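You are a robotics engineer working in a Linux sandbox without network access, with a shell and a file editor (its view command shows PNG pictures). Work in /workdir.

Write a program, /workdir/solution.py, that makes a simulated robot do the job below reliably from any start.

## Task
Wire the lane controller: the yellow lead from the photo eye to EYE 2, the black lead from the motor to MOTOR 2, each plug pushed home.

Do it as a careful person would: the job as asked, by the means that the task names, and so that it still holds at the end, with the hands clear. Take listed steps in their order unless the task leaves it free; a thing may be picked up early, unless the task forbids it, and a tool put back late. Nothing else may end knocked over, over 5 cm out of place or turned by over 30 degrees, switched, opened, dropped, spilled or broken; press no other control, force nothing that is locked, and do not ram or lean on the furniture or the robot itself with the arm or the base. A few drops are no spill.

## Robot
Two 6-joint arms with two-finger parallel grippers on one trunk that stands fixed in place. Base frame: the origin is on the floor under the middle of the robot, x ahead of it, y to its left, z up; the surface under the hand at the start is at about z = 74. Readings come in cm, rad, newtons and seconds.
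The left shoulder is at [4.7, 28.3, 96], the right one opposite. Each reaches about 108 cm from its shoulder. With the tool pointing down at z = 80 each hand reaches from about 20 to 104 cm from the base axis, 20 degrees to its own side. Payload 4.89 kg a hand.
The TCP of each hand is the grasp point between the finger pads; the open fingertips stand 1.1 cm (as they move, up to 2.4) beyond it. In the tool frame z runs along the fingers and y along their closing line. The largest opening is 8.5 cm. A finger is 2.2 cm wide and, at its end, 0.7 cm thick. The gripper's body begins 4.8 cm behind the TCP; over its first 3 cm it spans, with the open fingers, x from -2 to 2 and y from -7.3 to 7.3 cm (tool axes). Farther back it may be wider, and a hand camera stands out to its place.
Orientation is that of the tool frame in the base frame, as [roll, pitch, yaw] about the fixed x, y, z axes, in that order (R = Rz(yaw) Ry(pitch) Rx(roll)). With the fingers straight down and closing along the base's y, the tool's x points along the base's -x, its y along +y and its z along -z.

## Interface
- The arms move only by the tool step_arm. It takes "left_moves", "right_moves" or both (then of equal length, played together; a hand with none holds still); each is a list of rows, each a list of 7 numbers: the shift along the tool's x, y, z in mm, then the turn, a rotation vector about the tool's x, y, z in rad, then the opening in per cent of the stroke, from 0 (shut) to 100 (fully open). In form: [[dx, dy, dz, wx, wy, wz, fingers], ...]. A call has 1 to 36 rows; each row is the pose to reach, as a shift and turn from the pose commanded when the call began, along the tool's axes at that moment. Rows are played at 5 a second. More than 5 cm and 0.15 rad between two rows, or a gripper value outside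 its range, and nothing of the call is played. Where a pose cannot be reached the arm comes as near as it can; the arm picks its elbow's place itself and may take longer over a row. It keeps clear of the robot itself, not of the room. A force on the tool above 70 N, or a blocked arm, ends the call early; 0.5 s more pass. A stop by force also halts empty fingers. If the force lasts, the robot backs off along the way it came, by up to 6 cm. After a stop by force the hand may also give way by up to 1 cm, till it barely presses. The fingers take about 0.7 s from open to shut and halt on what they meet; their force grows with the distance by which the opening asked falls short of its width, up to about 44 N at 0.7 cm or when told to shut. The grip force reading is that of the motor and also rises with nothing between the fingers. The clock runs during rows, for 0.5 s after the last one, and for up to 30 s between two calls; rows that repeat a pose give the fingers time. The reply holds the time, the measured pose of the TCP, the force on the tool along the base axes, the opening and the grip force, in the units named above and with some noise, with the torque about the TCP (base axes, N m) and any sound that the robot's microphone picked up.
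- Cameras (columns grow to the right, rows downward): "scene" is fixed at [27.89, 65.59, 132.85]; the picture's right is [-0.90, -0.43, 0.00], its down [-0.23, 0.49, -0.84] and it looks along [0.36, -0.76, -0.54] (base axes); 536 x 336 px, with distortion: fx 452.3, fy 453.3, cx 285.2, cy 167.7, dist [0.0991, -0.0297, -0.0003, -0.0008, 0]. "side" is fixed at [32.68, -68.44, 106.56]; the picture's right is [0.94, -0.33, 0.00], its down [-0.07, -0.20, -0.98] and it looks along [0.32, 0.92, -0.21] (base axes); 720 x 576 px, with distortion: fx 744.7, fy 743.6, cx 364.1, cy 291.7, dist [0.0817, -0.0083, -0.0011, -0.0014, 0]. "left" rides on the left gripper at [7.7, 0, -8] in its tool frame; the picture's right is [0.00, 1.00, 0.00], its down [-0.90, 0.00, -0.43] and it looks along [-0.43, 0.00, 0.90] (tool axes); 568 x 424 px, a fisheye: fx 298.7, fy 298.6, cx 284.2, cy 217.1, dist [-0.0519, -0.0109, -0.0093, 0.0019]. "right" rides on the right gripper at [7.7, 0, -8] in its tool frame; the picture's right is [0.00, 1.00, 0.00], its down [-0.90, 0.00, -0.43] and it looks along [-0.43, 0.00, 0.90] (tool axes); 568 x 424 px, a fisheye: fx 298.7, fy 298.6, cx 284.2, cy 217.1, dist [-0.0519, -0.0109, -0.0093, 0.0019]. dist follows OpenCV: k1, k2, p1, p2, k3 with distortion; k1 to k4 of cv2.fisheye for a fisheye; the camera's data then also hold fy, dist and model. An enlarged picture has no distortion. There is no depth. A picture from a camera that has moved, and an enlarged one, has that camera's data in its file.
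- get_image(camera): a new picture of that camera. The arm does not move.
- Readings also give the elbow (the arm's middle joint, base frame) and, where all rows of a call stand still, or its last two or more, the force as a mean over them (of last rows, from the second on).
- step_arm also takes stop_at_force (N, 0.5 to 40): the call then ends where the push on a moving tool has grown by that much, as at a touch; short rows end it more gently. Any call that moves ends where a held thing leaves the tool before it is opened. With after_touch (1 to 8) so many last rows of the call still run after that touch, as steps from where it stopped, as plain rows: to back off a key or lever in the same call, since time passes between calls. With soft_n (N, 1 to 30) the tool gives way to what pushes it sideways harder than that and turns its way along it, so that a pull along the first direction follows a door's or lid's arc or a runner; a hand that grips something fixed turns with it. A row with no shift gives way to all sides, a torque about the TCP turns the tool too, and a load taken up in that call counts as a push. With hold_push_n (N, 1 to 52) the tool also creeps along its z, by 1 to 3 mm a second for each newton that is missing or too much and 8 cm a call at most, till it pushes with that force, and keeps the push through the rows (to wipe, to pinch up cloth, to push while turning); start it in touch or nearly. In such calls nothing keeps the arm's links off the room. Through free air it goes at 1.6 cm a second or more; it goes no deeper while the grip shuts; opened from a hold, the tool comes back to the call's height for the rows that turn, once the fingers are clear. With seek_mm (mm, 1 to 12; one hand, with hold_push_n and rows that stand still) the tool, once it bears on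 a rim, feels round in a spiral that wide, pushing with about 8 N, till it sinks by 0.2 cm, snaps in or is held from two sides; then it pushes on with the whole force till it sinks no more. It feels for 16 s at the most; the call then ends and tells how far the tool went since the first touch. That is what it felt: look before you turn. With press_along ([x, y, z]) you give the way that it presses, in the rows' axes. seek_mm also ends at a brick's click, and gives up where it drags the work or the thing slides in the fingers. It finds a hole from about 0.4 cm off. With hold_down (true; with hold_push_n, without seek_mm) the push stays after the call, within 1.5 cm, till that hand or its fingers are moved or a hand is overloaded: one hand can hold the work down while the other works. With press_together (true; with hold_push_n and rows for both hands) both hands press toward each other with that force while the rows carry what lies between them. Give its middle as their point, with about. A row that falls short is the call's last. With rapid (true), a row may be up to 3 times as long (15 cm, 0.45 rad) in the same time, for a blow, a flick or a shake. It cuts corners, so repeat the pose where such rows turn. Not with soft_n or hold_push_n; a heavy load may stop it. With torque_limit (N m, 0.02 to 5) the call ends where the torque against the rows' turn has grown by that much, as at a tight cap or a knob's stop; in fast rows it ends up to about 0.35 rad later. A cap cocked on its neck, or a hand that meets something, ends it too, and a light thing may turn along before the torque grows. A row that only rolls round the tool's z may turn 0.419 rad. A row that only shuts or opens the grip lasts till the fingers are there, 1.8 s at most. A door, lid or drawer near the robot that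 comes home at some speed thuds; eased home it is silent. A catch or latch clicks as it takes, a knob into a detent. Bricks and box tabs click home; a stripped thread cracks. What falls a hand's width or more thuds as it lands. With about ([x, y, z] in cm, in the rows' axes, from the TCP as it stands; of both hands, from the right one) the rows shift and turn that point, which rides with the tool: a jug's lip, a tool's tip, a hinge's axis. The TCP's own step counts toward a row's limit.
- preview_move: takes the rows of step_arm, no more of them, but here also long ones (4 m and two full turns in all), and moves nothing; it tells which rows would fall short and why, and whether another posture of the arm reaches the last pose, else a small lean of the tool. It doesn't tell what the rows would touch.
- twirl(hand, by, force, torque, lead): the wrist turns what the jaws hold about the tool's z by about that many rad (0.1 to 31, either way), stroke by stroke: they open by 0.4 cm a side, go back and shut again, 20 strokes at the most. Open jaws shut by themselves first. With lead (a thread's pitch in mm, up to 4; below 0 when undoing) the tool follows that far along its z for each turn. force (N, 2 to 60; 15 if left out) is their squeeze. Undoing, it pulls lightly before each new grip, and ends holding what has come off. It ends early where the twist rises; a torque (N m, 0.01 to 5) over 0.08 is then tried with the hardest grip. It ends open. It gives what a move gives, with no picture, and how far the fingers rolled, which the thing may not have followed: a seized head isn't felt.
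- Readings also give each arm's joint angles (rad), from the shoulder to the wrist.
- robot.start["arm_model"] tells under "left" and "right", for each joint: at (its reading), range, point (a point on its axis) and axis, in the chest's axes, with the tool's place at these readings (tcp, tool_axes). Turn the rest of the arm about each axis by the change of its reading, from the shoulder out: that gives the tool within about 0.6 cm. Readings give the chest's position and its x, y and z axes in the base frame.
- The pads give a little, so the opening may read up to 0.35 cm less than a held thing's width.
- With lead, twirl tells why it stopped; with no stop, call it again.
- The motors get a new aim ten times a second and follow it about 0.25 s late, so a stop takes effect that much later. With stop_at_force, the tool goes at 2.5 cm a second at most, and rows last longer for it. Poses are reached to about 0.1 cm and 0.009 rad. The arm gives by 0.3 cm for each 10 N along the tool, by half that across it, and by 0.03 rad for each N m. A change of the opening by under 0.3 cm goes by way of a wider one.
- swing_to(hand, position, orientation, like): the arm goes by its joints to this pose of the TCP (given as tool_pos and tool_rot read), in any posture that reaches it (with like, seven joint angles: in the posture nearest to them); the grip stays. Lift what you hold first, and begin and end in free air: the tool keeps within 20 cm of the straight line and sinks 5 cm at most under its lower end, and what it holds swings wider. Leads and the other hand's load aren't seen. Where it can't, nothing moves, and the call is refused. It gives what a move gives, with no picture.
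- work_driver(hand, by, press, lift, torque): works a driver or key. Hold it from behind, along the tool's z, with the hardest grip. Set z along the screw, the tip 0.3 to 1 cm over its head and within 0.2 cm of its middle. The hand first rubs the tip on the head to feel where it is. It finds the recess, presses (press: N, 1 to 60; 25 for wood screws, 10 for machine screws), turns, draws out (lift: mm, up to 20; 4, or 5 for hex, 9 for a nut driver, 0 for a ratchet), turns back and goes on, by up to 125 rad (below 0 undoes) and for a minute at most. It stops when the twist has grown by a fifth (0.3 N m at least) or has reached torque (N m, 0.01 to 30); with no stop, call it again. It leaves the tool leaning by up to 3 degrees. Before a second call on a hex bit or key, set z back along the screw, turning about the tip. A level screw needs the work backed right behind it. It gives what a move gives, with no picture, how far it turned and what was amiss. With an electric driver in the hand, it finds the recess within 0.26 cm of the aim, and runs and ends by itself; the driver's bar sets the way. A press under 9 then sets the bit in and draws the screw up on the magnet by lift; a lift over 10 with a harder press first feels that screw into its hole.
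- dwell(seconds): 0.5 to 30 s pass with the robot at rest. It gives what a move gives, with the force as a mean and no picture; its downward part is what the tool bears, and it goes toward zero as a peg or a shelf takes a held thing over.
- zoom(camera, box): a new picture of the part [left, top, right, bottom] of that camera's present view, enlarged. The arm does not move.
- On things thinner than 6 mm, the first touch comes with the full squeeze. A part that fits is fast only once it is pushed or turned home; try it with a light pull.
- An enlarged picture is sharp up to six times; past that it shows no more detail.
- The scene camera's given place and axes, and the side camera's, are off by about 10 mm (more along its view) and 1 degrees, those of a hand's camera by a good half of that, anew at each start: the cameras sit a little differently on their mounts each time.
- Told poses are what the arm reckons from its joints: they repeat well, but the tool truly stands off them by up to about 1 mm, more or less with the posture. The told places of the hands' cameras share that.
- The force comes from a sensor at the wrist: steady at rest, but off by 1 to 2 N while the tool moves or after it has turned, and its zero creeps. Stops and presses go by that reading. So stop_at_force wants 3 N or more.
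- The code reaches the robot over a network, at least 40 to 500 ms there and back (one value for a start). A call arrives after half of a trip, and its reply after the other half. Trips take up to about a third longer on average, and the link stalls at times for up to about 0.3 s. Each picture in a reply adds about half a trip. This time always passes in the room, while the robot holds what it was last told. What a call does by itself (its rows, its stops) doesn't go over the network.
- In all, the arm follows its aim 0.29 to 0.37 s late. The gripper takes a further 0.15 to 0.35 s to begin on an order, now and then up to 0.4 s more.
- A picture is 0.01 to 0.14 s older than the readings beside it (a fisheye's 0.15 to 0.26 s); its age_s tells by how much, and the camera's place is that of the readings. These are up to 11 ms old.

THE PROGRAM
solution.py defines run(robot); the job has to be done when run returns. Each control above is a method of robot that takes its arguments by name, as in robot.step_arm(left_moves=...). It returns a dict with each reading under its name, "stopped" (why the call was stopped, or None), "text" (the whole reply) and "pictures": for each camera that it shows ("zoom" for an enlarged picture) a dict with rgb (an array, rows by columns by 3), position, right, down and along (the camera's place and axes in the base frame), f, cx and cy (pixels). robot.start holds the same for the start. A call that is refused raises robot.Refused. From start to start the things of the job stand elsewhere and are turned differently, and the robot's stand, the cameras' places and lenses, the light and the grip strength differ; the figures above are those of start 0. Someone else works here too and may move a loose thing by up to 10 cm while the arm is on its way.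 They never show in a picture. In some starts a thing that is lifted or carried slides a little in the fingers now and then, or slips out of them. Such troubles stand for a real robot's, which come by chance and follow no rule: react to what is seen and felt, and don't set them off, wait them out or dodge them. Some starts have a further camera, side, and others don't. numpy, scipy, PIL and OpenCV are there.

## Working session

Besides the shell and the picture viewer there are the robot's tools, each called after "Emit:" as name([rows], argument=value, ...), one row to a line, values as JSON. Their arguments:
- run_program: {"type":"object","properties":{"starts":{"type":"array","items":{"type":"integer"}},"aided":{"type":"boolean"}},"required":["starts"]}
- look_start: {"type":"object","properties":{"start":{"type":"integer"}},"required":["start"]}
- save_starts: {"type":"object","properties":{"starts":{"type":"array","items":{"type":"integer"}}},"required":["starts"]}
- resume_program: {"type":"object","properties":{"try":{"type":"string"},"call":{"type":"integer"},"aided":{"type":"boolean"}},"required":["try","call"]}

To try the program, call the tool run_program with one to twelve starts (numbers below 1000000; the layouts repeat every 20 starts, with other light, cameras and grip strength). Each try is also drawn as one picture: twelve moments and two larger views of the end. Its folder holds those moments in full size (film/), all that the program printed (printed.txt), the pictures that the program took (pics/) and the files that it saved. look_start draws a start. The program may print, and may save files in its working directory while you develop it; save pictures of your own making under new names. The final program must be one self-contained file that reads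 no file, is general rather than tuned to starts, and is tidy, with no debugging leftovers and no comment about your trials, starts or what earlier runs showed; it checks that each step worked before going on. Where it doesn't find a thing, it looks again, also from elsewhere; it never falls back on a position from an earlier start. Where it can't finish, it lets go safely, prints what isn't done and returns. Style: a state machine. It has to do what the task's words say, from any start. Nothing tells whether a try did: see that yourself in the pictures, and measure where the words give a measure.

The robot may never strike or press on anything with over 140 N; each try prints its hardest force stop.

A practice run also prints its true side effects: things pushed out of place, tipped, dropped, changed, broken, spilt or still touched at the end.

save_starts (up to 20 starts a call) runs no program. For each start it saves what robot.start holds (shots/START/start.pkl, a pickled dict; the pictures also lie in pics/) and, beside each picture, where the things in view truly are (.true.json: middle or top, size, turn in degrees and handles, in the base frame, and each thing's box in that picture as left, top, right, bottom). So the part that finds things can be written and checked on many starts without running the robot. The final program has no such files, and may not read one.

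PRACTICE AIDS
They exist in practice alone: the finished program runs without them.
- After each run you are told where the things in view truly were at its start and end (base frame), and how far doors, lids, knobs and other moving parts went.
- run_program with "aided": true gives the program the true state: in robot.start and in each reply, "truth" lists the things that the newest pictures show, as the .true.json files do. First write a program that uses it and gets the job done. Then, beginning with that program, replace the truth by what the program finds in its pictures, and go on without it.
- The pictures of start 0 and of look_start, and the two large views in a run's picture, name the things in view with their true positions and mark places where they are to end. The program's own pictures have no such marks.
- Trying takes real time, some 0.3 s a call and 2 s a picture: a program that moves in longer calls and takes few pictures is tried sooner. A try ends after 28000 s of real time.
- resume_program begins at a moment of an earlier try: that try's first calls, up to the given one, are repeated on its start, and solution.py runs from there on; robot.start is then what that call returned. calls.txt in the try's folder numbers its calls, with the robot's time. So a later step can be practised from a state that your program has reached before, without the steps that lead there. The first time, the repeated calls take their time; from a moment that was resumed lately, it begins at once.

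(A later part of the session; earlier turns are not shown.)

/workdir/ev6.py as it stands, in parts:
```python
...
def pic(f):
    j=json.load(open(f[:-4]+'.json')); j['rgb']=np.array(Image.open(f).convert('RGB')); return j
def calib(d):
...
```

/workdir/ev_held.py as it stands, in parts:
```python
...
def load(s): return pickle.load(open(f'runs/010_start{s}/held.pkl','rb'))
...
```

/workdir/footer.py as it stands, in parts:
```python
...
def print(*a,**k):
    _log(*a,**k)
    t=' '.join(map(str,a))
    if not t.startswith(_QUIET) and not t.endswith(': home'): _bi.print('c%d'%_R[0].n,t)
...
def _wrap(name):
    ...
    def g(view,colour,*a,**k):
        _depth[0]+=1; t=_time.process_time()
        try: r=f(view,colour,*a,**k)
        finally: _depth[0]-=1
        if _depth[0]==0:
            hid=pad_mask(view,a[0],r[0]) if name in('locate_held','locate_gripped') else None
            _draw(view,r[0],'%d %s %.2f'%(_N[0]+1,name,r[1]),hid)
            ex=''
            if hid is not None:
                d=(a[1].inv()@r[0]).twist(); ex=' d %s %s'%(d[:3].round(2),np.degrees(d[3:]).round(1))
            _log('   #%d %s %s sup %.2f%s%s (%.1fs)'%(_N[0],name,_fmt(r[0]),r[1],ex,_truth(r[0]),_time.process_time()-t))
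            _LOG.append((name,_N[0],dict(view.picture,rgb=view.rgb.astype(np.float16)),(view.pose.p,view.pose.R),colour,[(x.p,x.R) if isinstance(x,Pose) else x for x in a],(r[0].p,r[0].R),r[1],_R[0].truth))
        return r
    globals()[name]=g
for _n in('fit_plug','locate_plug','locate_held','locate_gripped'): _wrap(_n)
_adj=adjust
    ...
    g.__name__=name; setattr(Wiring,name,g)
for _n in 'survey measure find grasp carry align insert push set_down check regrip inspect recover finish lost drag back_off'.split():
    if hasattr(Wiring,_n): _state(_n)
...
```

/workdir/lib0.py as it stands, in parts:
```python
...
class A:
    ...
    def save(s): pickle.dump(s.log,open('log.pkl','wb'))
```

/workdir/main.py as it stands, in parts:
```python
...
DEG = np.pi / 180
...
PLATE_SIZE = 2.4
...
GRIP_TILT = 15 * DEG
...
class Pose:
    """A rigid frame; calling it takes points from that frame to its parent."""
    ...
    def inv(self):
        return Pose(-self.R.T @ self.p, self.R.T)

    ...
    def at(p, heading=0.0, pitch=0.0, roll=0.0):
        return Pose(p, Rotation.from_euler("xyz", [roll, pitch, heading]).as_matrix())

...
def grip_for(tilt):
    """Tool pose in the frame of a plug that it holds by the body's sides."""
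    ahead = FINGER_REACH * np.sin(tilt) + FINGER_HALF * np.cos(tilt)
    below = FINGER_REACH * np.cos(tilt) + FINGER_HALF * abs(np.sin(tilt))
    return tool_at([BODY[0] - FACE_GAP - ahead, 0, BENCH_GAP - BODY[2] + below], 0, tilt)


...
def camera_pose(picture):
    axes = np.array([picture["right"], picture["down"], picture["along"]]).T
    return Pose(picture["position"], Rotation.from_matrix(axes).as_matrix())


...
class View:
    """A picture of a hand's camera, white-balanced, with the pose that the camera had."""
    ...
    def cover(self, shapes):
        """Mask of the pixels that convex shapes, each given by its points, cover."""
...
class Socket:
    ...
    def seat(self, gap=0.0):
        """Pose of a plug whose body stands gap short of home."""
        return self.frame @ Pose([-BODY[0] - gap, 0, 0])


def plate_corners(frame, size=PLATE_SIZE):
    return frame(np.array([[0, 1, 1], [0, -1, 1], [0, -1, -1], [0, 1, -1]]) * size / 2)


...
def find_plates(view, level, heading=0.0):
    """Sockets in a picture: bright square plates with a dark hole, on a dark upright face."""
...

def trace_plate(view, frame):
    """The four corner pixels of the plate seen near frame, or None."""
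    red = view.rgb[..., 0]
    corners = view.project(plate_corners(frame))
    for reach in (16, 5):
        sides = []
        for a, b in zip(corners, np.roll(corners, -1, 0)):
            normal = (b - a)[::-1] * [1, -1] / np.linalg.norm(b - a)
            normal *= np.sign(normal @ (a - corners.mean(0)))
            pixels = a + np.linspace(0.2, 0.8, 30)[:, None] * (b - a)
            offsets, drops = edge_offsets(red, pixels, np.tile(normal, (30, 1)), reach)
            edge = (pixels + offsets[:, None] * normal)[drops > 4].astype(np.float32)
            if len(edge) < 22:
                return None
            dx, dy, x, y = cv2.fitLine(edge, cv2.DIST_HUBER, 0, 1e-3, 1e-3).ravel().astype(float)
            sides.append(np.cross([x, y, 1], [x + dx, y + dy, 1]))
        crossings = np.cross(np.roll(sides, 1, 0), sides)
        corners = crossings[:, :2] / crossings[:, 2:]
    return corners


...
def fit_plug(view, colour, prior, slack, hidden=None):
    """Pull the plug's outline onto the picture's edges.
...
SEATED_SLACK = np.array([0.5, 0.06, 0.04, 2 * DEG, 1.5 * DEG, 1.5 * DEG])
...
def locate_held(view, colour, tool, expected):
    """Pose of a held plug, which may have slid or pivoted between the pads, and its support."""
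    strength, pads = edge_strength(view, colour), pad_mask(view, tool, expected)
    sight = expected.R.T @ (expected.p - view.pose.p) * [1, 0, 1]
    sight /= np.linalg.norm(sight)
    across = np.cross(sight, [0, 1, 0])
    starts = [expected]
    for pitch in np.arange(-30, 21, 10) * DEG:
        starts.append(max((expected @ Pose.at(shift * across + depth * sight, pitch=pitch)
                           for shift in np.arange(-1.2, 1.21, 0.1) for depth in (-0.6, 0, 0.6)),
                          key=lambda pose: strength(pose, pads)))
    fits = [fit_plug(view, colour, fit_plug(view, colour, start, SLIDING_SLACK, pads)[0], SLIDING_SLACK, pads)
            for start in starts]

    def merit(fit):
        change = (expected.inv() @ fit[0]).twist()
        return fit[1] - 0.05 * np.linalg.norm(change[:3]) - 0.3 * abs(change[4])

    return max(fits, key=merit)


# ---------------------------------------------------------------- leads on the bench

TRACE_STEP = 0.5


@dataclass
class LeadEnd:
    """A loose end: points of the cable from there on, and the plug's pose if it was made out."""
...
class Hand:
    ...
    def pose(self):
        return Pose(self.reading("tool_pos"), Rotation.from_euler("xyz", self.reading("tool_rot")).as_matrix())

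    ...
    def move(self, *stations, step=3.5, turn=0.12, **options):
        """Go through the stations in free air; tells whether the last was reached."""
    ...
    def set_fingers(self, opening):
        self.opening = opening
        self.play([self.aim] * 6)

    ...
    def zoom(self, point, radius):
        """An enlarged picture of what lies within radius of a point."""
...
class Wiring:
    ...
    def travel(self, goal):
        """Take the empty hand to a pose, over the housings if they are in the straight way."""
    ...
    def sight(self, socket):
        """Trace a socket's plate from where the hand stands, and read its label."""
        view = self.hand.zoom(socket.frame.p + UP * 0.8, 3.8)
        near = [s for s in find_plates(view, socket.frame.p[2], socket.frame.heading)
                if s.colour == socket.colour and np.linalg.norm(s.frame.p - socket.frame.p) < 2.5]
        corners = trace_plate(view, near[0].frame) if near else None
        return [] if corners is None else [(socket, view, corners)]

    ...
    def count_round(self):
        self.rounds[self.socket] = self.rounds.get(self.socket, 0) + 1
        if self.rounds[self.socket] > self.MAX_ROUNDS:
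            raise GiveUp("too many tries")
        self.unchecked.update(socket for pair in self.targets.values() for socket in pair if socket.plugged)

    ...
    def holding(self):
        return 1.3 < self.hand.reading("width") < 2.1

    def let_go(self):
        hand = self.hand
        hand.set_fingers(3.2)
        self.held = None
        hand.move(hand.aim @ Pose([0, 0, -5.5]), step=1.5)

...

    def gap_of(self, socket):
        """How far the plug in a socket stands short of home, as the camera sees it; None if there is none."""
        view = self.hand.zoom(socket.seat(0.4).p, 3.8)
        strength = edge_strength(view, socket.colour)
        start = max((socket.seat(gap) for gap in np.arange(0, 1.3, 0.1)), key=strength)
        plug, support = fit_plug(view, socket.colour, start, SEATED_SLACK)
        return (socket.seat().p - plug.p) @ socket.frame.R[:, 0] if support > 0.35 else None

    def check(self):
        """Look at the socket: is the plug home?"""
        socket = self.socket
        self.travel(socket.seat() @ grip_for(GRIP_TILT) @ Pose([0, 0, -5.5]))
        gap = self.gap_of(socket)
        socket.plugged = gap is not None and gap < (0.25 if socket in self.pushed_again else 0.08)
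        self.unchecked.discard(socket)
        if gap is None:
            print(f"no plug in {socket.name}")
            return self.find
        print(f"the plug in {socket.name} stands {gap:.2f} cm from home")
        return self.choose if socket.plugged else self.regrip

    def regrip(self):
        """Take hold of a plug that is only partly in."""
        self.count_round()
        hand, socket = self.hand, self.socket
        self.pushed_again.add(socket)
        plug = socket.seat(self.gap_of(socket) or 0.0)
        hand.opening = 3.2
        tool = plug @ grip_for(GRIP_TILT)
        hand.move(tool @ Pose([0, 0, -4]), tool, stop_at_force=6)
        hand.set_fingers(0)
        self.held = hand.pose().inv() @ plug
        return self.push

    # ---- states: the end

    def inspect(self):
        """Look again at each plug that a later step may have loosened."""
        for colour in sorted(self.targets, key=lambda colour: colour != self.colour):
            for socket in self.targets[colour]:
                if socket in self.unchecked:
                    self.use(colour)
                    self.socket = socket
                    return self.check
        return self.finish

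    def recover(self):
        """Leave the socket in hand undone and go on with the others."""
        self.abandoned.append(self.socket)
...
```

View /workdir/view/a.png

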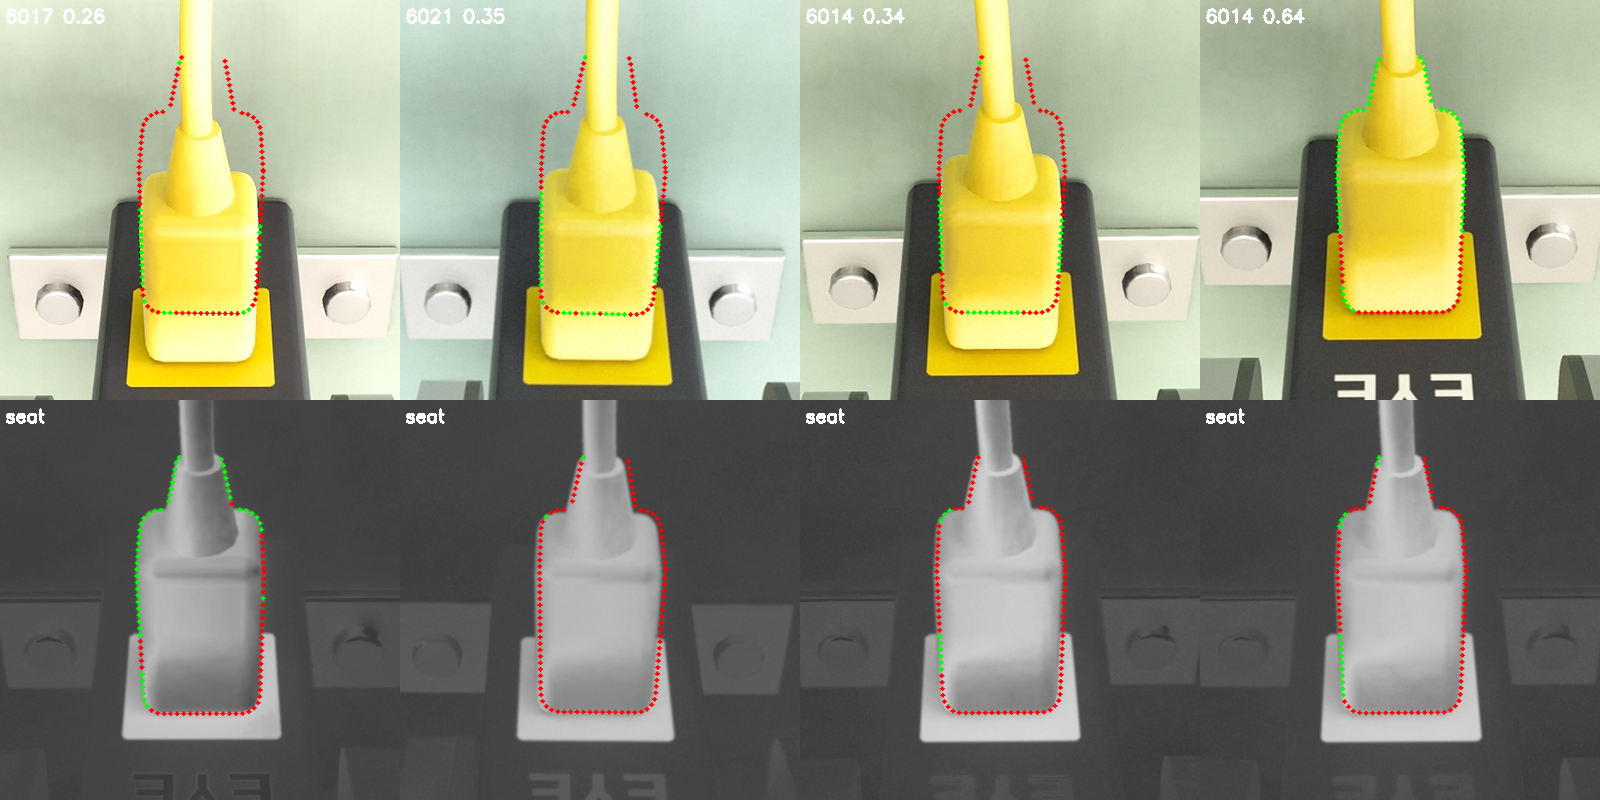

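```bash
cd /workdir && cat > ev7.py <<'EOF'
"""Collect every seated check of the dev runs."""
import glob,re,pickle,numpy as np
from main import *
from ev6 import calib,pic
out=[]
for f in sorted(glob.glob('runs/*/fits.pkl')):
    d=f.split('/')[1]
    try: log=open(f'runs/{d}/log.txt').read()
    except: continue
    socks=[(m[0],np.array(m[1].split(),float),float(m[2])) for m in re.findall(r'socket of (.*?) at \[(.*?)\], heading (\S+) deg',log)]
    if not socks: continue
    for r in pickle.load(open(f,'rb')):
        if r[0]!='fit_plug': continue
        name,N,p,vp,c,a,res,sup,truth=r
        if not np.allclose(a[1][:1],0.5) or a[1][1]>0.07: continue
        nm,sp,h=min(socks,key=lambda s:np.linalg.norm(s[1]-a[0][0]))
        p=dict(p,rgb=p['rgb'].astype(np.float16))
        out.append(dict(d=d,N=N,pic=p,vp=vp,c=c,nm=nm,sp=sp,h=h,sup=sup,res=res,truth=truth))
for s in range(6012,6024):
    d=f'runs/027_start{s}'; trim,dev,bal,mis=calib(d)
    for n in {6017:[56],6021:[56],6014:[57,164]}.get(s,[]):
        p=pic(f'{d}/pics/{n:03d}_zoom.png'); v=View(p,camera_pose(p)@trim,bal)
        out.append(dict(d=d[5:],N=n,pic=dict(p,rgb=v.rgb.astype(np.float16)),vp=(v.pose.p,v.pose.R),c='yellow',nm='the photo eye',sp=dev.frame.p,h=dev.frame.heading/DEG,sup=0.3,res=(dev.seat().p,np.eye(3)),truth=None))
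print(len(out)); pickle.dump(out,open('seated.pkl','wb'))
EOF
python3 ev7.py; nproc
cat > ev8.py <<'EOF'
import pickle,numpy as np,sys
from main import *
from multiprocessing import Pool
D=pickle.load(open('seated.pkl','rb'))
def one(i):
    e=D[i]; v=View(e['pic'],Pose(*e['vp'])); s=Socket(e['c'],Pose.at(e['sp'],e['h']*DEG)); x=s.frame.R[:,0]
    r=[(s.seat().p-e['res'][0])@x,e['sup']]
    for hid in (None,v.cover([plate_corners(s.frame,PLATE_SIZE+0.2)])):
        pl,sup=max((fit_plug(v,e['c'],s.seat(g),SEATED_SLACK,hid) for g in np.arange(0,1.3,0.2)),key=lambda f:f[1])
        r+=[(s.seat().p-pl.p)@x,sup]
    r.append(any(np.linalg.norm(t.frame.p-s.frame.p)<1.0 for t in find_plates(v,s.frame.p[2],s.frame.heading)))
    return r
if __name__=='__main__':
    R=np.array(Pool(4).map(one,range(len(D))),float); np.save('seated.npy',R); np.set_printoptions(suppress=True,precision=2,linewidth=200)
    for nm in ('the photo eye','EYE 2','the motor','MOTOR 2'):
        m=np.array([e['nm']==nm for e in D])&(np.abs(R[:,2])<0.25)&(R[:,3]>0.45); print(nm,m.sum())
        for q in (0,5,50,95,100): print('  ',q,np.percentile(R[m],q,axis=0))
    for e,r in zip(D,R):
        if not(abs(r[2])<0.08 and r[3]>0.5 and abs(r[4])<0.1) or e['sup']<0.45: print(e['d'],e['N'],e['nm'],r)
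EOF
time python3 ev8.py
```

```text
305
2
the photo eye 84
   0 [-0.09  0.3  -0.09  0.55 -0.09  0.77  0.  ]
   5 [-0.05  0.56 -0.05  0.6  -0.05  0.86  0.  ]
   50 [-0.    0.77 -0.    0.77  0.    0.95  0.  ]
   95 [0.08 0.85 0.08 0.85 0.08 0.97 0.  ]
   100 [0.13 0.86 0.13 0.86 0.13 0.97 0.  ]
EYE 2 72
   0 [-0.06  0.61 -0.06  0.61 -0.06  0.85  0.  ]
   5 [-0.05  0.62 -0.05  0.62 -0.05  0.9   0.  ]
   50 [-0.    0.74 -0.    0.74  0.    0.95  0.  ]
   95 [0.06 0.85 0.07 0.85 0.07 0.97 0.  ]
   100 [0.1  0.87 0.1  0.87 0.11 0.98 0.  ]
the motor 72
   0 [-0.16  0.56 -0.09  0.63 -0.1   0.62  0.  ]
   5 [-0.15  0.58 -0.07  0.66 -0.08  0.63  0.  ]
   50 [-0.08  0.64 -0.    0.72 -0.02  0.66  0.  ]
   95 [0.01 0.74 0.07 0.77 0.05 0.7  0.  ]
   100 [0.05 0.78 0.11 0.79 0.08 0.71 0.  ]
MOTOR 2 42
   0 [-0.18  0.57 -0.11  0.62 -0.08  0.6   0.  ]
   5 [-0.16  0.58 -0.06  0.65 -0.07  0.62  0.  ]
   50 [-0.09  0.64 -0.02  0.7  -0.04  0.65  0.  ]
   95 [-0.01  0.72  0.04  0.75  0.01  0.69  0.  ]
   100 [0.02 0.75 0.06 0.77 0.03 0.71 0.  ]
011_start11 14 EYE 2 [0.09 0.63 0.09 0.63 0.09 0.94 0.  ]
011_start11 22 the motor [-0.09  0.65 -0.09  0.65 -0.06  0.65  0.  ]
011_start11 32 the photo eye [0.09 0.63 0.09 0.63 0.09 0.93 0.  ]
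012_start1003 28 MOTOR 2 [-0.11  0.66 -0.11  0.66 -0.07  0.64  0.  ]
012_start1004 8 the photo eye [-0.09  0.77 -0.09  0.77 -0.09  0.97  0.  ]
012_start1014 29 the motor [0.03 0.58 0.08 0.68 0.05 0.64 0.  ]
012_start1017 14 EYE 2 [0.1  0.65 0.1  0.65 0.11 0.91 0.  ]
012_start1017 31 EYE 2 [0.1  0.63 0.1  0.64 0.11 0.89 0.  ]
013_start2000 18 EYE 2 [1.11 0.14 1.11 0.14 0.   0.   1.  ]
013_start2000 24 EYE 2 [0.5  0.88 0.49 0.88 0.49 0.98 0.  ]
013_start2000 25 EYE 2 [0.5  0.88 0.5  0.88 0.49 0.98 0.  ]
013_start2000 33 the motor [0.37 0.03 1.31 0.05 0.03 0.02 1.  ]
013_start2000 50 MOTOR 2 [0.51 0.74 0.5  0.74 0.5  0.71 0.  ]
013_start2000 51 MOTOR 2 [0.5  0.74 0.5  0.75 0.5  0.71 0.  ]
013_start2000 54 EYE 2 [1.13 0.13 1.13 0.13 0.   0.   1.  ]
013_start2009 18 EYE 2 [1.17 0.14 1.17 0.14 0.   0.   1.  ]
013_start2009 24 EYE 2 [0.53 0.82 0.53 0.82 0.53 0.94 0.  ]
013_start2009 25 EYE 2 [0.54 0.85 0.54 0.85 0.54 0.96 0.  ]
013_start2009 33 the motor [0.26 0.03 1.52 0.14 0.   0.   1.  ]
013_start2009 42 the motor [-0.1   0.63 -0.09  0.63 -0.05  0.66  0.  ]
013_start2009 50 MOTOR 2 [0.47 0.7  0.47 0.69 0.46 0.69 0.  ]
013_start2009 51 MOTOR 2 [0.46 0.7  0.47 0.7  0.46 0.69 0.  ]
013_start2009 52 MOTOR 2 [-0.1   0.65 -0.09  0.65 -0.06  0.66  0.  ]
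013_start2009 54 EYE 2 [1.17 0.16 1.18 0.17 1.01 0.02 1.  ]
013_start2011 18 EYE 2 [1.27 0.14 1.27 0.14 0.   0.   1.  ]
013_start2011 26 EYE 2 [0.52 0.82 0.52 0.82 0.52 0.97 0.  ]
013_start2011 27 EYE 2 [0.51 0.83 0.51 0.83 0.51 0.97 0.  ]
013_start2011 35 the motor [0.41 0.03 0.4  0.03 0.05 0.03 1.  ]
013_start2011 54 MOTOR 2 [0.46 0.7  0.45 0.7  0.45 0.68 0.  ]
013_start2011 55 MOTOR 2 [0.45 0.7  0.44 0.7  0.44 0.68 0.  ]
013_start2011 58 EYE 2 [ 1.21  0.19  1.22  0.19 -0.56  0.07  1.  ]
013_start2015 18 EYE 2 [1.2  0.14 1.2  0.14 0.   0.   1.  ]
013_start2015 24 EYE 2 [0.46 0.77 0.46 0.77 0.47 0.91 0.  ]
013_start2015 25 EYE 2 [0.46 0.78 0.47 0.78 0.47 0.93 0.  ]
013_start2015 33 the motor [ 0.41  0.04  0.38  0.04 -0.43  0.07  1.  ]
013_start2015 50 MOTOR 2 [1.21 0.33 1.21 0.33 1.09 0.34 1.  ]
013_start2015 67 EYE 2 [1.24 0.19 1.23 0.2  0.59 0.08 1.  ]
025_start1014 33 the motor [0.01 0.58 0.09 0.66 0.07 0.62 0.  ]
025_start4001 9 the photo eye [0.11 0.77 0.11 0.77 0.11 0.92 0.  ]
025_start4001 10 the photo eye [0.11 0.77 0.11 0.77 0.11 0.93 0.  ]
025_start4001 11 the photo eye [0.13 0.77 0.13 0.77 0.13 0.91 0.  ]
025_start4001 35 the motor [0.03 0.63 0.11 0.69 0.08 0.66 0.  ]
025_start4001 36 the photo eye [0.09 0.77 0.09 0.77 0.09 0.91 0.  ]
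026_start1014 16 EYE 2 [1.12 0.14 1.12 0.14 0.   0.   1.  ]
026_start1014 38 the motor [0.53 0.75 0.52 0.75 0.52 0.71 0.  ]
026_start1014 39 the motor [0.52 0.75 0.52 0.75 0.51 0.71 0.  ]
026_start1014 51 EYE 2 [1.14 0.14 1.14 0.15 0.   0.   1.  ]
026_start2000 16 EYE 2 [1.08 0.13 1.08 0.14 0.   0.   1.  ]
026_start2000 38 the motor [0.49 0.77 0.49 0.77 0.49 0.73 0.  ]
026_start2000 39 the motor [0.49 0.78 0.49 0.78 0.49 0.74 0.  ]
026_start2000 51 EYE 2 [1.09 0.16 1.09 0.16 1.19 0.02 1.  ]
027_start6014 57 the photo eye [ 0.    0.3  -0.05  0.64 -0.04  0.96  0.  ]
027_start6014 164 the photo eye [ 0.    0.3  -0.05  0.63 -0.04  0.94  0.  ]
027_start6017 56 the photo eye [0.   0.3  0.01 0.55 0.01 0.78 0.  ]
027_start6021 56 the photo eye [ 0.    0.3  -0.05  0.65 -0.04  0.94  0.  ]
real	0m46.850s
user	1m21.921s
sys	0m1.792s
```

```bash
cd /workdir && python3 - <<'EOF'
s=open('main.py').read()
old=s[s.index('    def gap_of(self, socket):'):s.index('    # ---- states: the end')]
new='''    def check(self):
        """Look at the socket: is the plug home?  What the camera cannot tell, the fingers feel."""
        socket = self.socket
        self.travel(socket.seat() @ grip_for(GRIP_TILT) @ Pose([0, 0, -5.5]))
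        view = self.hand.zoom(socket.seat(0.4).p, 3.8)
        self.unchecked.discard(socket)
        plug, support = locate_seated(view, socket)
        if support > 0.45:
            gap = (socket.seat().p - plug.p) @ socket.frame.R[:, 0]
            print(f"the plug in {socket.name} stands {gap:.2f} cm from home")
            self.plug = socket.seat(gap)
            socket.plugged = gap < (0.25 if socket in self.pushed_again else 0.08)
        elif plates_near(view, socket):
            return self.vacant
        else:
            print(f"neither a plug nor the open hole is seen at {socket.name}")
            self.plug = socket.seat()
            socket.plugged = socket in self.pushed_again
        return self.choose if socket.plugged else self.regrip

    def vacant(self):
        print(f"no plug in {self.socket.name}")
        self.socket.plugged = False
        self.pushed_again.discard(self.socket)
        return self.find

    def regrip(self):
        """Take hold of a plug that may be only partly in."""
        self.count_round()
        hand = self.hand
        hand.opening = 3.2
        tool = self.plug @ grip_for(GRIP_TILT)
        hand.move(tool @ Pose([0, 0, -4]), tool, stop_at_force=6)
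        hand.set_fingers(0)
        if not self.holding():
            self.let_go()
            return self.vacant
        self.held = hand.pose().inv() @ self.plug
        self.pushed_again.add(self.socket)
        return self.push

'''
s=s.replace(old,new)
s=s.replace('''    return max(fits, key=merit)

''','''    return max(fits, key=merit)


def locate_seated(view, colour, socket):
    """Pose of a plug that sticks in a socket, and its support; its outline against the plate is left out."""
    plate = view.cover([plate_corners(socket.frame, PLATE_SIZE + 0.2)])
    return max((fit_plug(view, colour, socket.seat(gap), SEATED_SLACK, plate) for gap in np.arange(0, 1.3, 0.2)),
               key=lambda fit: fit[1])

''')
s=s.replace("locate_seated(view, socket)","locate_seated(view, self.colour, socket)")
s=s.replace('''def trace_plate(view, frame):''','''def plates_near(view, socket):
    """The plates with an open hole that a picture shows about where a socket is believed to be."""
    return [found for found in find_plates(view, socket.frame.p[2], socket.frame.heading)
            if found.colour == socket.colour and np.linalg.norm(found.frame.p - socket.frame.p) < 2.5]


def trace_plate(view, frame):''')
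s=s.replace('''        near = [s for s in find_plates(view, socket.frame.p[2], socket.frame.heading)
                if s.colour == socket.colour and np.linalg.norm(s.frame.p - socket.frame.p) < 2.5]
''','''        near = plates_near(view, socket)
''')
open('main.py','w').write(s)
f=open('footer.py').read()
f=f.replace("('fit_plug','locate_plug','locate_held','locate_gripped')","('fit_plug','locate_plug','locate_held','locate_gripped','locate_seated')")
f=f.replace("[(x.p,x.R) if isinstance(x,Pose) else x for x in a]","[(x.p,x.R) if isinstance(x,Pose) else (x.frame.p,x.frame.R) if isinstance(x,Socket) else x for x in a]")
f=f.replace("lost drag back_off'","lost drag back_off vacant'")
open('footer.py','w').write(f)
EOF
cat main.py footer.py > solution.py; python3 -c "import solution"
```

```text
(no output)
```

Emit:
run_program(starts=[6014,6017,6021,7000,7001,7002,7003,7004,7005,7006,7007,7008])

```text
start 6014: the program ran to its end; ended at 218 s after 139 calls; force stops 0; side effects: none; picture: runs/028_start6014/film.png
truly, at the start (base frame, cm): yellow lead middle [52.6, 10.2, 74.3]; yellow plug middle [57.9, 21.8, 74.8], turned -63.0 degrees; yellow plug middle [65.1, 7.5, 74.8], turned -63.0 degrees; black lead middle [57.2, -10.0, 74.3]; black plug middle [64.8, -21.0, 74.8], turned -103.0 degrees; black plug middle [68.9, -3.5, 74.8], turned -103.0 degrees
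truly, at the end (base frame, cm): yellow lead middle [63.4, 23.7, 76.5]; yellow plug middle [72.5, 34.0, 78.0], turned -90.0 degrees; yellow plug middle [72.5, 13.5, 78.0], turned -90.0 degrees; black lead middle [62.5, -6.9, 76.0]; black plug middle [72.4, -15.0, 78.0], turned -90.0 degrees; black plug middle [72.4, 1.2, 78.0], turned -90.0 degrees

start 6017: the program ran to its end; ended at 208 s after 139 calls; force stops 0; side effects: none; picture: runs/028_start6017/film.png
truly, at the start (base frame, cm): yellow lead middle [49.2, 17.6, 74.3]; yellow plug middle [61.4, 21.4, 74.8], turned -112.0 degrees; yellow plug middle [55.5, 6.5, 74.8], turned -112.0 degrees; black lead middle [54.0, -4.9, 74.3]; black plug middle [61.6, -15.9, 74.8], turned -103.0 degrees; black plug middle [65.7, 1.6, 74.8], turned -103.0 degrees
truly, at the end (base frame, cm): yellow lead middle [63.4, 18.7, 76.6]; yellow plug middle [72.5, 29.0, 78.0], turned -90.0 degrees; yellow plug middle [72.5, 8.5, 78.0], turned -90.0 degrees; black lead middle [62.5, -11.9, 76.0]; black plug middle [72.4, -20.0, 78.0], turned -90.0 degrees; black plug middle [72.4, -3.8, 78.0], turned -90.0 degrees

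start 6021: the program ran to its end; ended at 213 s after 139 calls; force stops 0; side effects: none; picture: runs/028_start6021/film.png
truly, at the start (base frame, cm): yellow lead middle [56.3, 14.0, 74.3]; yellow plug middle [63.9, 24.3, 74.8], turned -75.0 degrees; yellow plug middle [68.0, 8.8, 74.8], turned -75.0 degrees; black lead middle [55.5, -10.3, 74.3]; black plug middle [68.5, -13.3, 74.8], turned -61.0 degrees; black plug middle [59.9, 2.4, 74.8], turned -61.0 degrees
truly, at the end (base frame, cm): yellow lead middle [63.3, 18.7, 76.6]; yellow plug middle [72.5, 29.0, 78.0], turned -90.0 degrees; yellow plug middle [72.5, 8.5, 78.0], turned -90.0 degrees; black lead middle [62.5, -11.9, 76.0]; black plug middle [72.4, -20.0, 78.0], turned -90.0 degrees; black plug middle [72.4, -3.8, 78.0], turned -90.0 degrees

start 7000: the program ran to its end; ended at 220 s after 139 calls; force stops 0; side effects: none; picture: runs/028_start7000/film.png
truly, at the start (base frame, cm): yellow lead middle [50.9, 19.0, 74.3]; yellow plug middle [63.5, 21.1, 74.8], turned -119.0 degrees; yellow plug middle [55.6, 7.1, 74.8], turned -119.0 degrees; black lead middle [57.8, -9.1, 74.3]; black plug middle [67.7, -18.1, 74.8], turned -90.0 degrees; black plug middle [67.7, -0.1, 74.8], turned -90.0 degrees
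truly, at the end (base frame, cm): yellow lead middle [63.4, 18.7, 76.5]; yellow plug middle [72.5, 29.0, 78.0], turned -90.0 degrees; yellow plug middle [72.5, 8.5, 78.0], turned -90.0 degrees; black lead middle [62.5, -11.9, 76.0]; black plug middle [72.4, -20.0, 78.0], turned -90.0 degrees; black plug middle [72.4, -3.8, 78.0], turned -90.0 degrees

start 7001: the program ran to its end; ended at 227 s after 139 calls; force stops 0; side effects: none; picture: runs/028_start7001/film.png
truly, at the start (base frame, cm): yellow lead middle [56.3, 14.0, 74.3]; yellow plug middle [63.9, 24.3, 74.8], turned -75.0 degrees; yellow plug middle [68.0, 8.8, 74.8], turned -75.0 degrees; black lead middle [55.5, -10.3, 74.3]; black plug middle [68.5, -13.3, 74.8], turned -61.0 degrees; black plug middle [59.9, 2.4, 74.8], turned -61.0 degrees
truly, at the end (base frame, cm): yellow lead middle [63.4, 18.7, 76.5]; yellow plug middle [72.5, 29.0, 78.0], turned -90.0 degrees; yellow plug middle [72.5, 8.5, 78.0], turned -90.0 degrees; black lead middle [62.5, -11.9, 76.1]; black plug middle [72.4, -20.0, 78.0], turned -90.0 degrees; black plug middle [72.4, -3.8, 78.0], turned -90.0 degrees

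start 7002: the program ran to its end; ended at 246 s after 150 calls; force stops 0; side effects: none; picture: runs/028_start7002/film.png
truly, at the start (base frame, cm): yellow lead middle [62.4, 13.3, 74.3]; yellow plug middle [74.1, 18.3, 74.8], turned -106.0 degrees; yellow plug middle [69.8, 2.9, 74.8], turned -106.0 degrees; black lead middle [72.3, -13.9, 74.3]; black plug middle [85.1, -18.1, 74.8], turned -66.0 degrees; black plug middle [77.8, -1.6, 74.8], turned -66.0 degrees
truly, at the end (base frame, cm): yellow lead middle [73.4, 13.7, 76.4]; yellow plug middle [82.5, 24.0, 78.0], turned -90.0 degrees; yellow plug middle [82.5, 3.5, 78.0], turned -90.0 degrees; black lead middle [72.5, -16.9, 76.0]; black plug middle [82.4, -25.0, 78.0], turned -90.0 degrees; black plug middle [82.4, -8.8, 78.0], turned -90.0 degrees
c90 drawing the black lead into the open
c92 stopped: stopped in row 20 (right hand): the force on the tool changed by as much as was asked; the commanded

start 7003: the program ran to its end; ended at 226 s after 139 calls; force stops 0; side effects: none; picture: runs/028_start7003/film.png
truly, at the start (base frame, cm): yellow lead middle [55.7, 14.9, 74.3]; yellow plug middle [65.6, 23.0, 74.8], turned -90.0 degrees; yellow plug middle [65.7, 7.0, 74.8], turned -90.0 degrees; black lead middle [63.4, -11.5, 74.3]; black plug middle [75.0, -18.1, 74.8], turned -77.0 degrees; black plug middle [71.0, -0.5, 74.8], turned -77.0 degrees
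truly, at the end (base frame, cm): yellow lead middle [73.4, 23.7, 76.5]; yellow plug middle [82.5, 34.0, 78.0], turned -90.0 degrees; yellow plug middle [82.5, 13.5, 78.0], turned -90.0 degrees; black lead middle [72.5, -6.9, 76.0]; black plug middle [82.4, -15.0, 78.0], turned -90.0 degrees; black plug middle [82.4, 1.2, 78.0], turned -90.0 degrees

start 7004: the program ran to its end; ended at 223 s after 139 calls; force stops 0; side effects: none; picture: runs/028_start7004/film.png
truly, at the start (base frame, cm): yellow lead middle [52.3, 24.7, 74.3]; yellow plug middle [63.0, 31.6, 74.8], turned -96.0 degrees; yellow plug middle [61.3, 15.7, 74.8], turned -96.0 degrees; black lead middle [57.0, -5.1, 74.3]; black plug middle [70.2, -7.8, 74.8], turned -59.0 degrees; black plug middle [61.0, 7.7, 74.8], turned -59.0 degrees
truly, at the end (base frame, cm): yellow lead middle [63.4, 23.7, 76.5]; yellow plug middle [72.5, 34.0, 78.0], turned -90.0 degrees; yellow plug middle [72.5, 13.5, 78.0], turned -90.0 degrees; black lead middle [62.5, -6.9, 76.0]; black plug middle [72.4, -15.0, 78.0], turned -90.0 degrees; black plug middle [72.4, 1.2, 78.0], turned -90.0 degrees

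start 7005: the program ran to its end; ended at 212 s after 142 calls; force stops 0; side effects: none; picture: runs/028_start7005/film.png
truly, at the start (base frame, cm): yellow lead middle [58.8, 9.2, 74.3]; yellow plug middle [68.0, 18.1, 74.8], turned -85.0 degrees; yellow plug middle [69.4, 2.1, 74.8], turned -85.0 degrees; black lead middle [62.6, -18.3, 74.3]; black plug middle [73.7, -25.7, 74.8], turned -82.0 degrees; black plug middle [71.2, -7.9, 74.8], turned -82.0 degrees
truly, at the end (base frame, cm): yellow lead middle [68.4, 8.7, 76.5]; yellow plug middle [77.5, 19.0, 78.0], turned -90.0 degrees; yellow plug middle [77.5, -1.5, 78.0], turned -90.0 degrees; black lead middle [67.5, -21.9, 76.0]; black plug middle [77.4, -30.0, 78.0], turned -90.0 degrees; black plug middle [77.4, -13.8, 78.0], turned -90.0 degrees
c99 the plug slid in the fingers on its way to the hole

start 7006: the program ran to its end; ended at 215 s after 140 calls; force stops 0; side effects: none; picture: runs/028_start7006/film.png
truly, at the start (base frame, cm): yellow lead middle [57.7, 15.5, 74.3]; yellow plug middle [68.4, 22.4, 74.8], turned -96.0 degrees; yellow plug middle [66.7, 6.5, 74.8], turned -96.0 degrees; black lead middle [52.2, -9.3, 74.3]; black plug middle [64.8, -13.7, 74.8], turned -67.0 degrees; black plug middle [57.9, 2.9, 74.8], turned -67.0 degrees
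truly, at the end (base frame, cm): yellow lead middle [63.4, 18.8, 76.3]; yellow plug middle [72.5, 29.0, 78.0], turned -90.0 degrees; yellow plug middle [72.5, 8.5, 78.0], turned -90.0 degrees; black lead middle [62.5, -11.9, 76.0]; black plug middle [72.4, -20.0, 78.0], turned -90.0 degrees; black plug middle [72.4, -3.8, 78.0], turned -90.0 degrees

start 7007: the program ran to its end; ended at 214 s after 138 calls; force stops 0; side effects: none; picture: runs/028_start7007/film.png
truly, at the start (base frame, cm): yellow lead middle [47.6, 0.0, 74.5]; yellow plug middle [57.3, 8.1, 74.8], turned -89.0 degrees; yellow plug middle [57.7, -7.9, 74.8], turned -89.0 degrees; black lead middle [52.2, -11.0, 74.3]; black plug middle [60.6, -21.4, 74.8], turned -99.0 degrees; black plug middle [63.4, -3.7, 74.8], turned -99.0 degrees
truly, at the end (base frame, cm): yellow lead middle [63.4, 8.7, 76.6]; yellow plug middle [72.5, 19.0, 78.0], turned -90.0 degrees; yellow plug middle [72.5, -1.5, 78.0], turned -90.0 degrees; black lead middle [62.5, -21.9, 76.0]; black plug middle [72.4, -30.0, 78.0], turned -90.0 degrees; black plug middle [72.4, -13.8, 78.0], turned -90.0 degrees

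start 7008: the program ran to its end; ended at 212 s after 139 calls; force stops 0; side effects: none; picture: runs/028_start7008/film.png
truly, at the start (base frame, cm): yellow lead middle [64.1, 15.7, 74.3]; yellow plug middle [76.6, 18.2, 74.8], turned -118.0 degrees; yellow plug middle [69.1, 4.0, 74.8], turned -118.0 degrees; black lead middle [58.5, -23.0, 74.3]; black plug middle [71.8, -24.1, 74.8], turned -52.0 degrees; black plug middle [60.8, -9.8, 74.8], turned -52.0 degrees
truly, at the end (base frame, cm): yellow lead middle [68.4, 13.7, 76.4]; yellow plug middle [77.5, 24.0, 78.0], turned -90.0 degrees; yellow plug middle [77.5, 3.5, 78.0], turned -90.0 degrees; black lead middle [67.5, -16.9, 76.0]; black plug middle [77.4, -25.0, 78.0], turned -90.0 degrees; black plug middle [77.4, -8.8, 78.0], turned -90.0 degrees
```

```bash
cd /workdir && cp main.py main_v7.py && cat > margins.py <<'EOF'
import glob,re,sys,numpy as np,collections
S=collections.defaultdict(list); P=[];G=[]
for pat in sys.argv[1:]:
  for f in sorted(glob.glob(f'runs/{pat}/log.txt')):
    d=f.split('/')[1]; t=open(f).read(); col='yellow'; nm=0
    for l in t.split('\n'):
        m=re.match(r'(yellow|black) plug for',l)
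        if m: col=m[1]
        if l.startswith('[measure'): nm+=1; col='yellow' if nm==1 else 'black'
        if l.startswith('[inspect'): col='mixed'
        m=re.match(r'\s+#(\d+) (\w+) .* sup (\S+)',l)
        if m: S[m[2],col].append((float(m[3]),d,m[1]))
        m=re.match(r'pushed with (\d+) N to (\S+) cm from home(.*)',l)
        if m: P.append((int(m[1]),float(m[2]),bool(m[3]),d))
        m=re.match(r'the plug in (.*) stands (\S+)',l)
        if m: G.append((float(m[2]),m[1],d))
        m=re.match(r'\s+adjust .* misfit \[(.*)\]',l)
        if m:
            v=np.array(m[1].split(),float); S['nsight',col].append((len(v),d,'')); S['-misfit',col].append((-v.max(),d,''))
    S['digits',''].append((len(re.findall(r'digit \S+ [12]',t)),d,''))
for k in sorted(S):
    v=sorted(S[k]); print(k,len(v),'median',v[len(v)//2][0],[f'{a:.2f} {b[4:]}#{c}' for a,b,c in v[:4]])
print('push force',min(P)[0],max(P)[0],'gap',min(p[1] for p in P),max(p[1] for p in P),'no snap',[p for p in P if not p[2]])
G.sort(); print('gaps',G[:3],G[-5:])
EOF
python3 margins.py '028_*'
```

```text
('-misfit', 'black') 12 median -0.8 ['-1.50 start7008#', '-1.40 start7003#', '-1.30 start6017#', '-1.20 start7005#']
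('-misfit', 'yellow') 12 median -0.9 ['-1.70 start6021#', '-1.50 start6014#', '-1.40 start7005#', '-1.10 start7002#']
('digits', '') 12 median 16 ['11.00 start7003#', '16.00 start6014#', '16.00 start6017#', '16.00 start6021#']
('fit_plug', 'black') 24 median 0.92 ['0.88 start7004#21', '0.89 start7003#21', '0.90 start7001#28', '0.91 start6017#28']
('fit_plug', 'yellow') 24 median 0.97 ['0.95 start6021#5', '0.95 start7001#12', '0.95 start7001#5', '0.96 start6014#5']
('locate_gripped', 'black') 24 median 0.85 ['0.65 start7003#29', '0.75 start6014#22', '0.77 start7002#33', '0.81 start7000#22']
('locate_gripped', 'yellow') 24 median 0.93 ['0.84 start7005#6', '0.88 start7005#13', '0.89 start7001#6', '0.91 start6014#6']
('locate_held', 'black') 50 median 0.94 ['0.88 start6021#24', '0.88 start6021#31', '0.88 start7004#24', '0.89 start7003#31']
('locate_held', 'yellow') 48 median 0.93 ['0.80 start7003#7', '0.81 start7003#8', '0.82 start7008#8', '0.84 start6017#7']
('locate_plug', 'black') 38 median 0.76 ['0.67 start6021#26', '0.68 start6021#19', '0.68 start7006#26', '0.69 start7002#30']
('locate_plug', 'yellow') 36 median 0.97 ['0.00 start7001#1', '0.93 start7007#10', '0.93 start7007#3', '0.95 start6017#10']
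('locate_seated', 'black') 24 median 0.66 ['0.62 start7006#32', '0.63 start7005#34', '0.63 start7008#25', '0.64 start7004#32']
('locate_seated', 'mixed') 36 median 0.94 ['0.64 start6021#33', '0.64 start7004#33', '0.64 start7006#33', '0.64 start7008#33']
('locate_seated', 'yellow') 24 median 0.96 ['0.65 start7005#9', '0.74 start7005#16', '0.78 start7001#16', '0.81 start7001#9']
('nsight', 'black') 12 median 11 ['11.00 start6014#', '11.00 start6017#', '11.00 start6021#', '11.00 start7000#']
('nsight', 'yellow') 12 median 11 ['11.00 start6014#', '11.00 start6017#', '11.00 start6021#', '11.00 start7000#']
push force 22 28 gap -0.27 0.04 no snap []
gaps [(-0.09, 'MOTOR 2', '028_start7007'), (-0.07, 'MOTOR 2', '028_start7002'), (-0.07, 'the motor', '028_start6021')] [(0.05, 'the motor', '028_start7008'), (0.05, 'the photo eye', '028_start7001'), (0.06, 'EYE 2', '028_start6017'), (0.07, 'the motor', '028_start7006'), (0.08, 'the motor', '028_start7006')]
```

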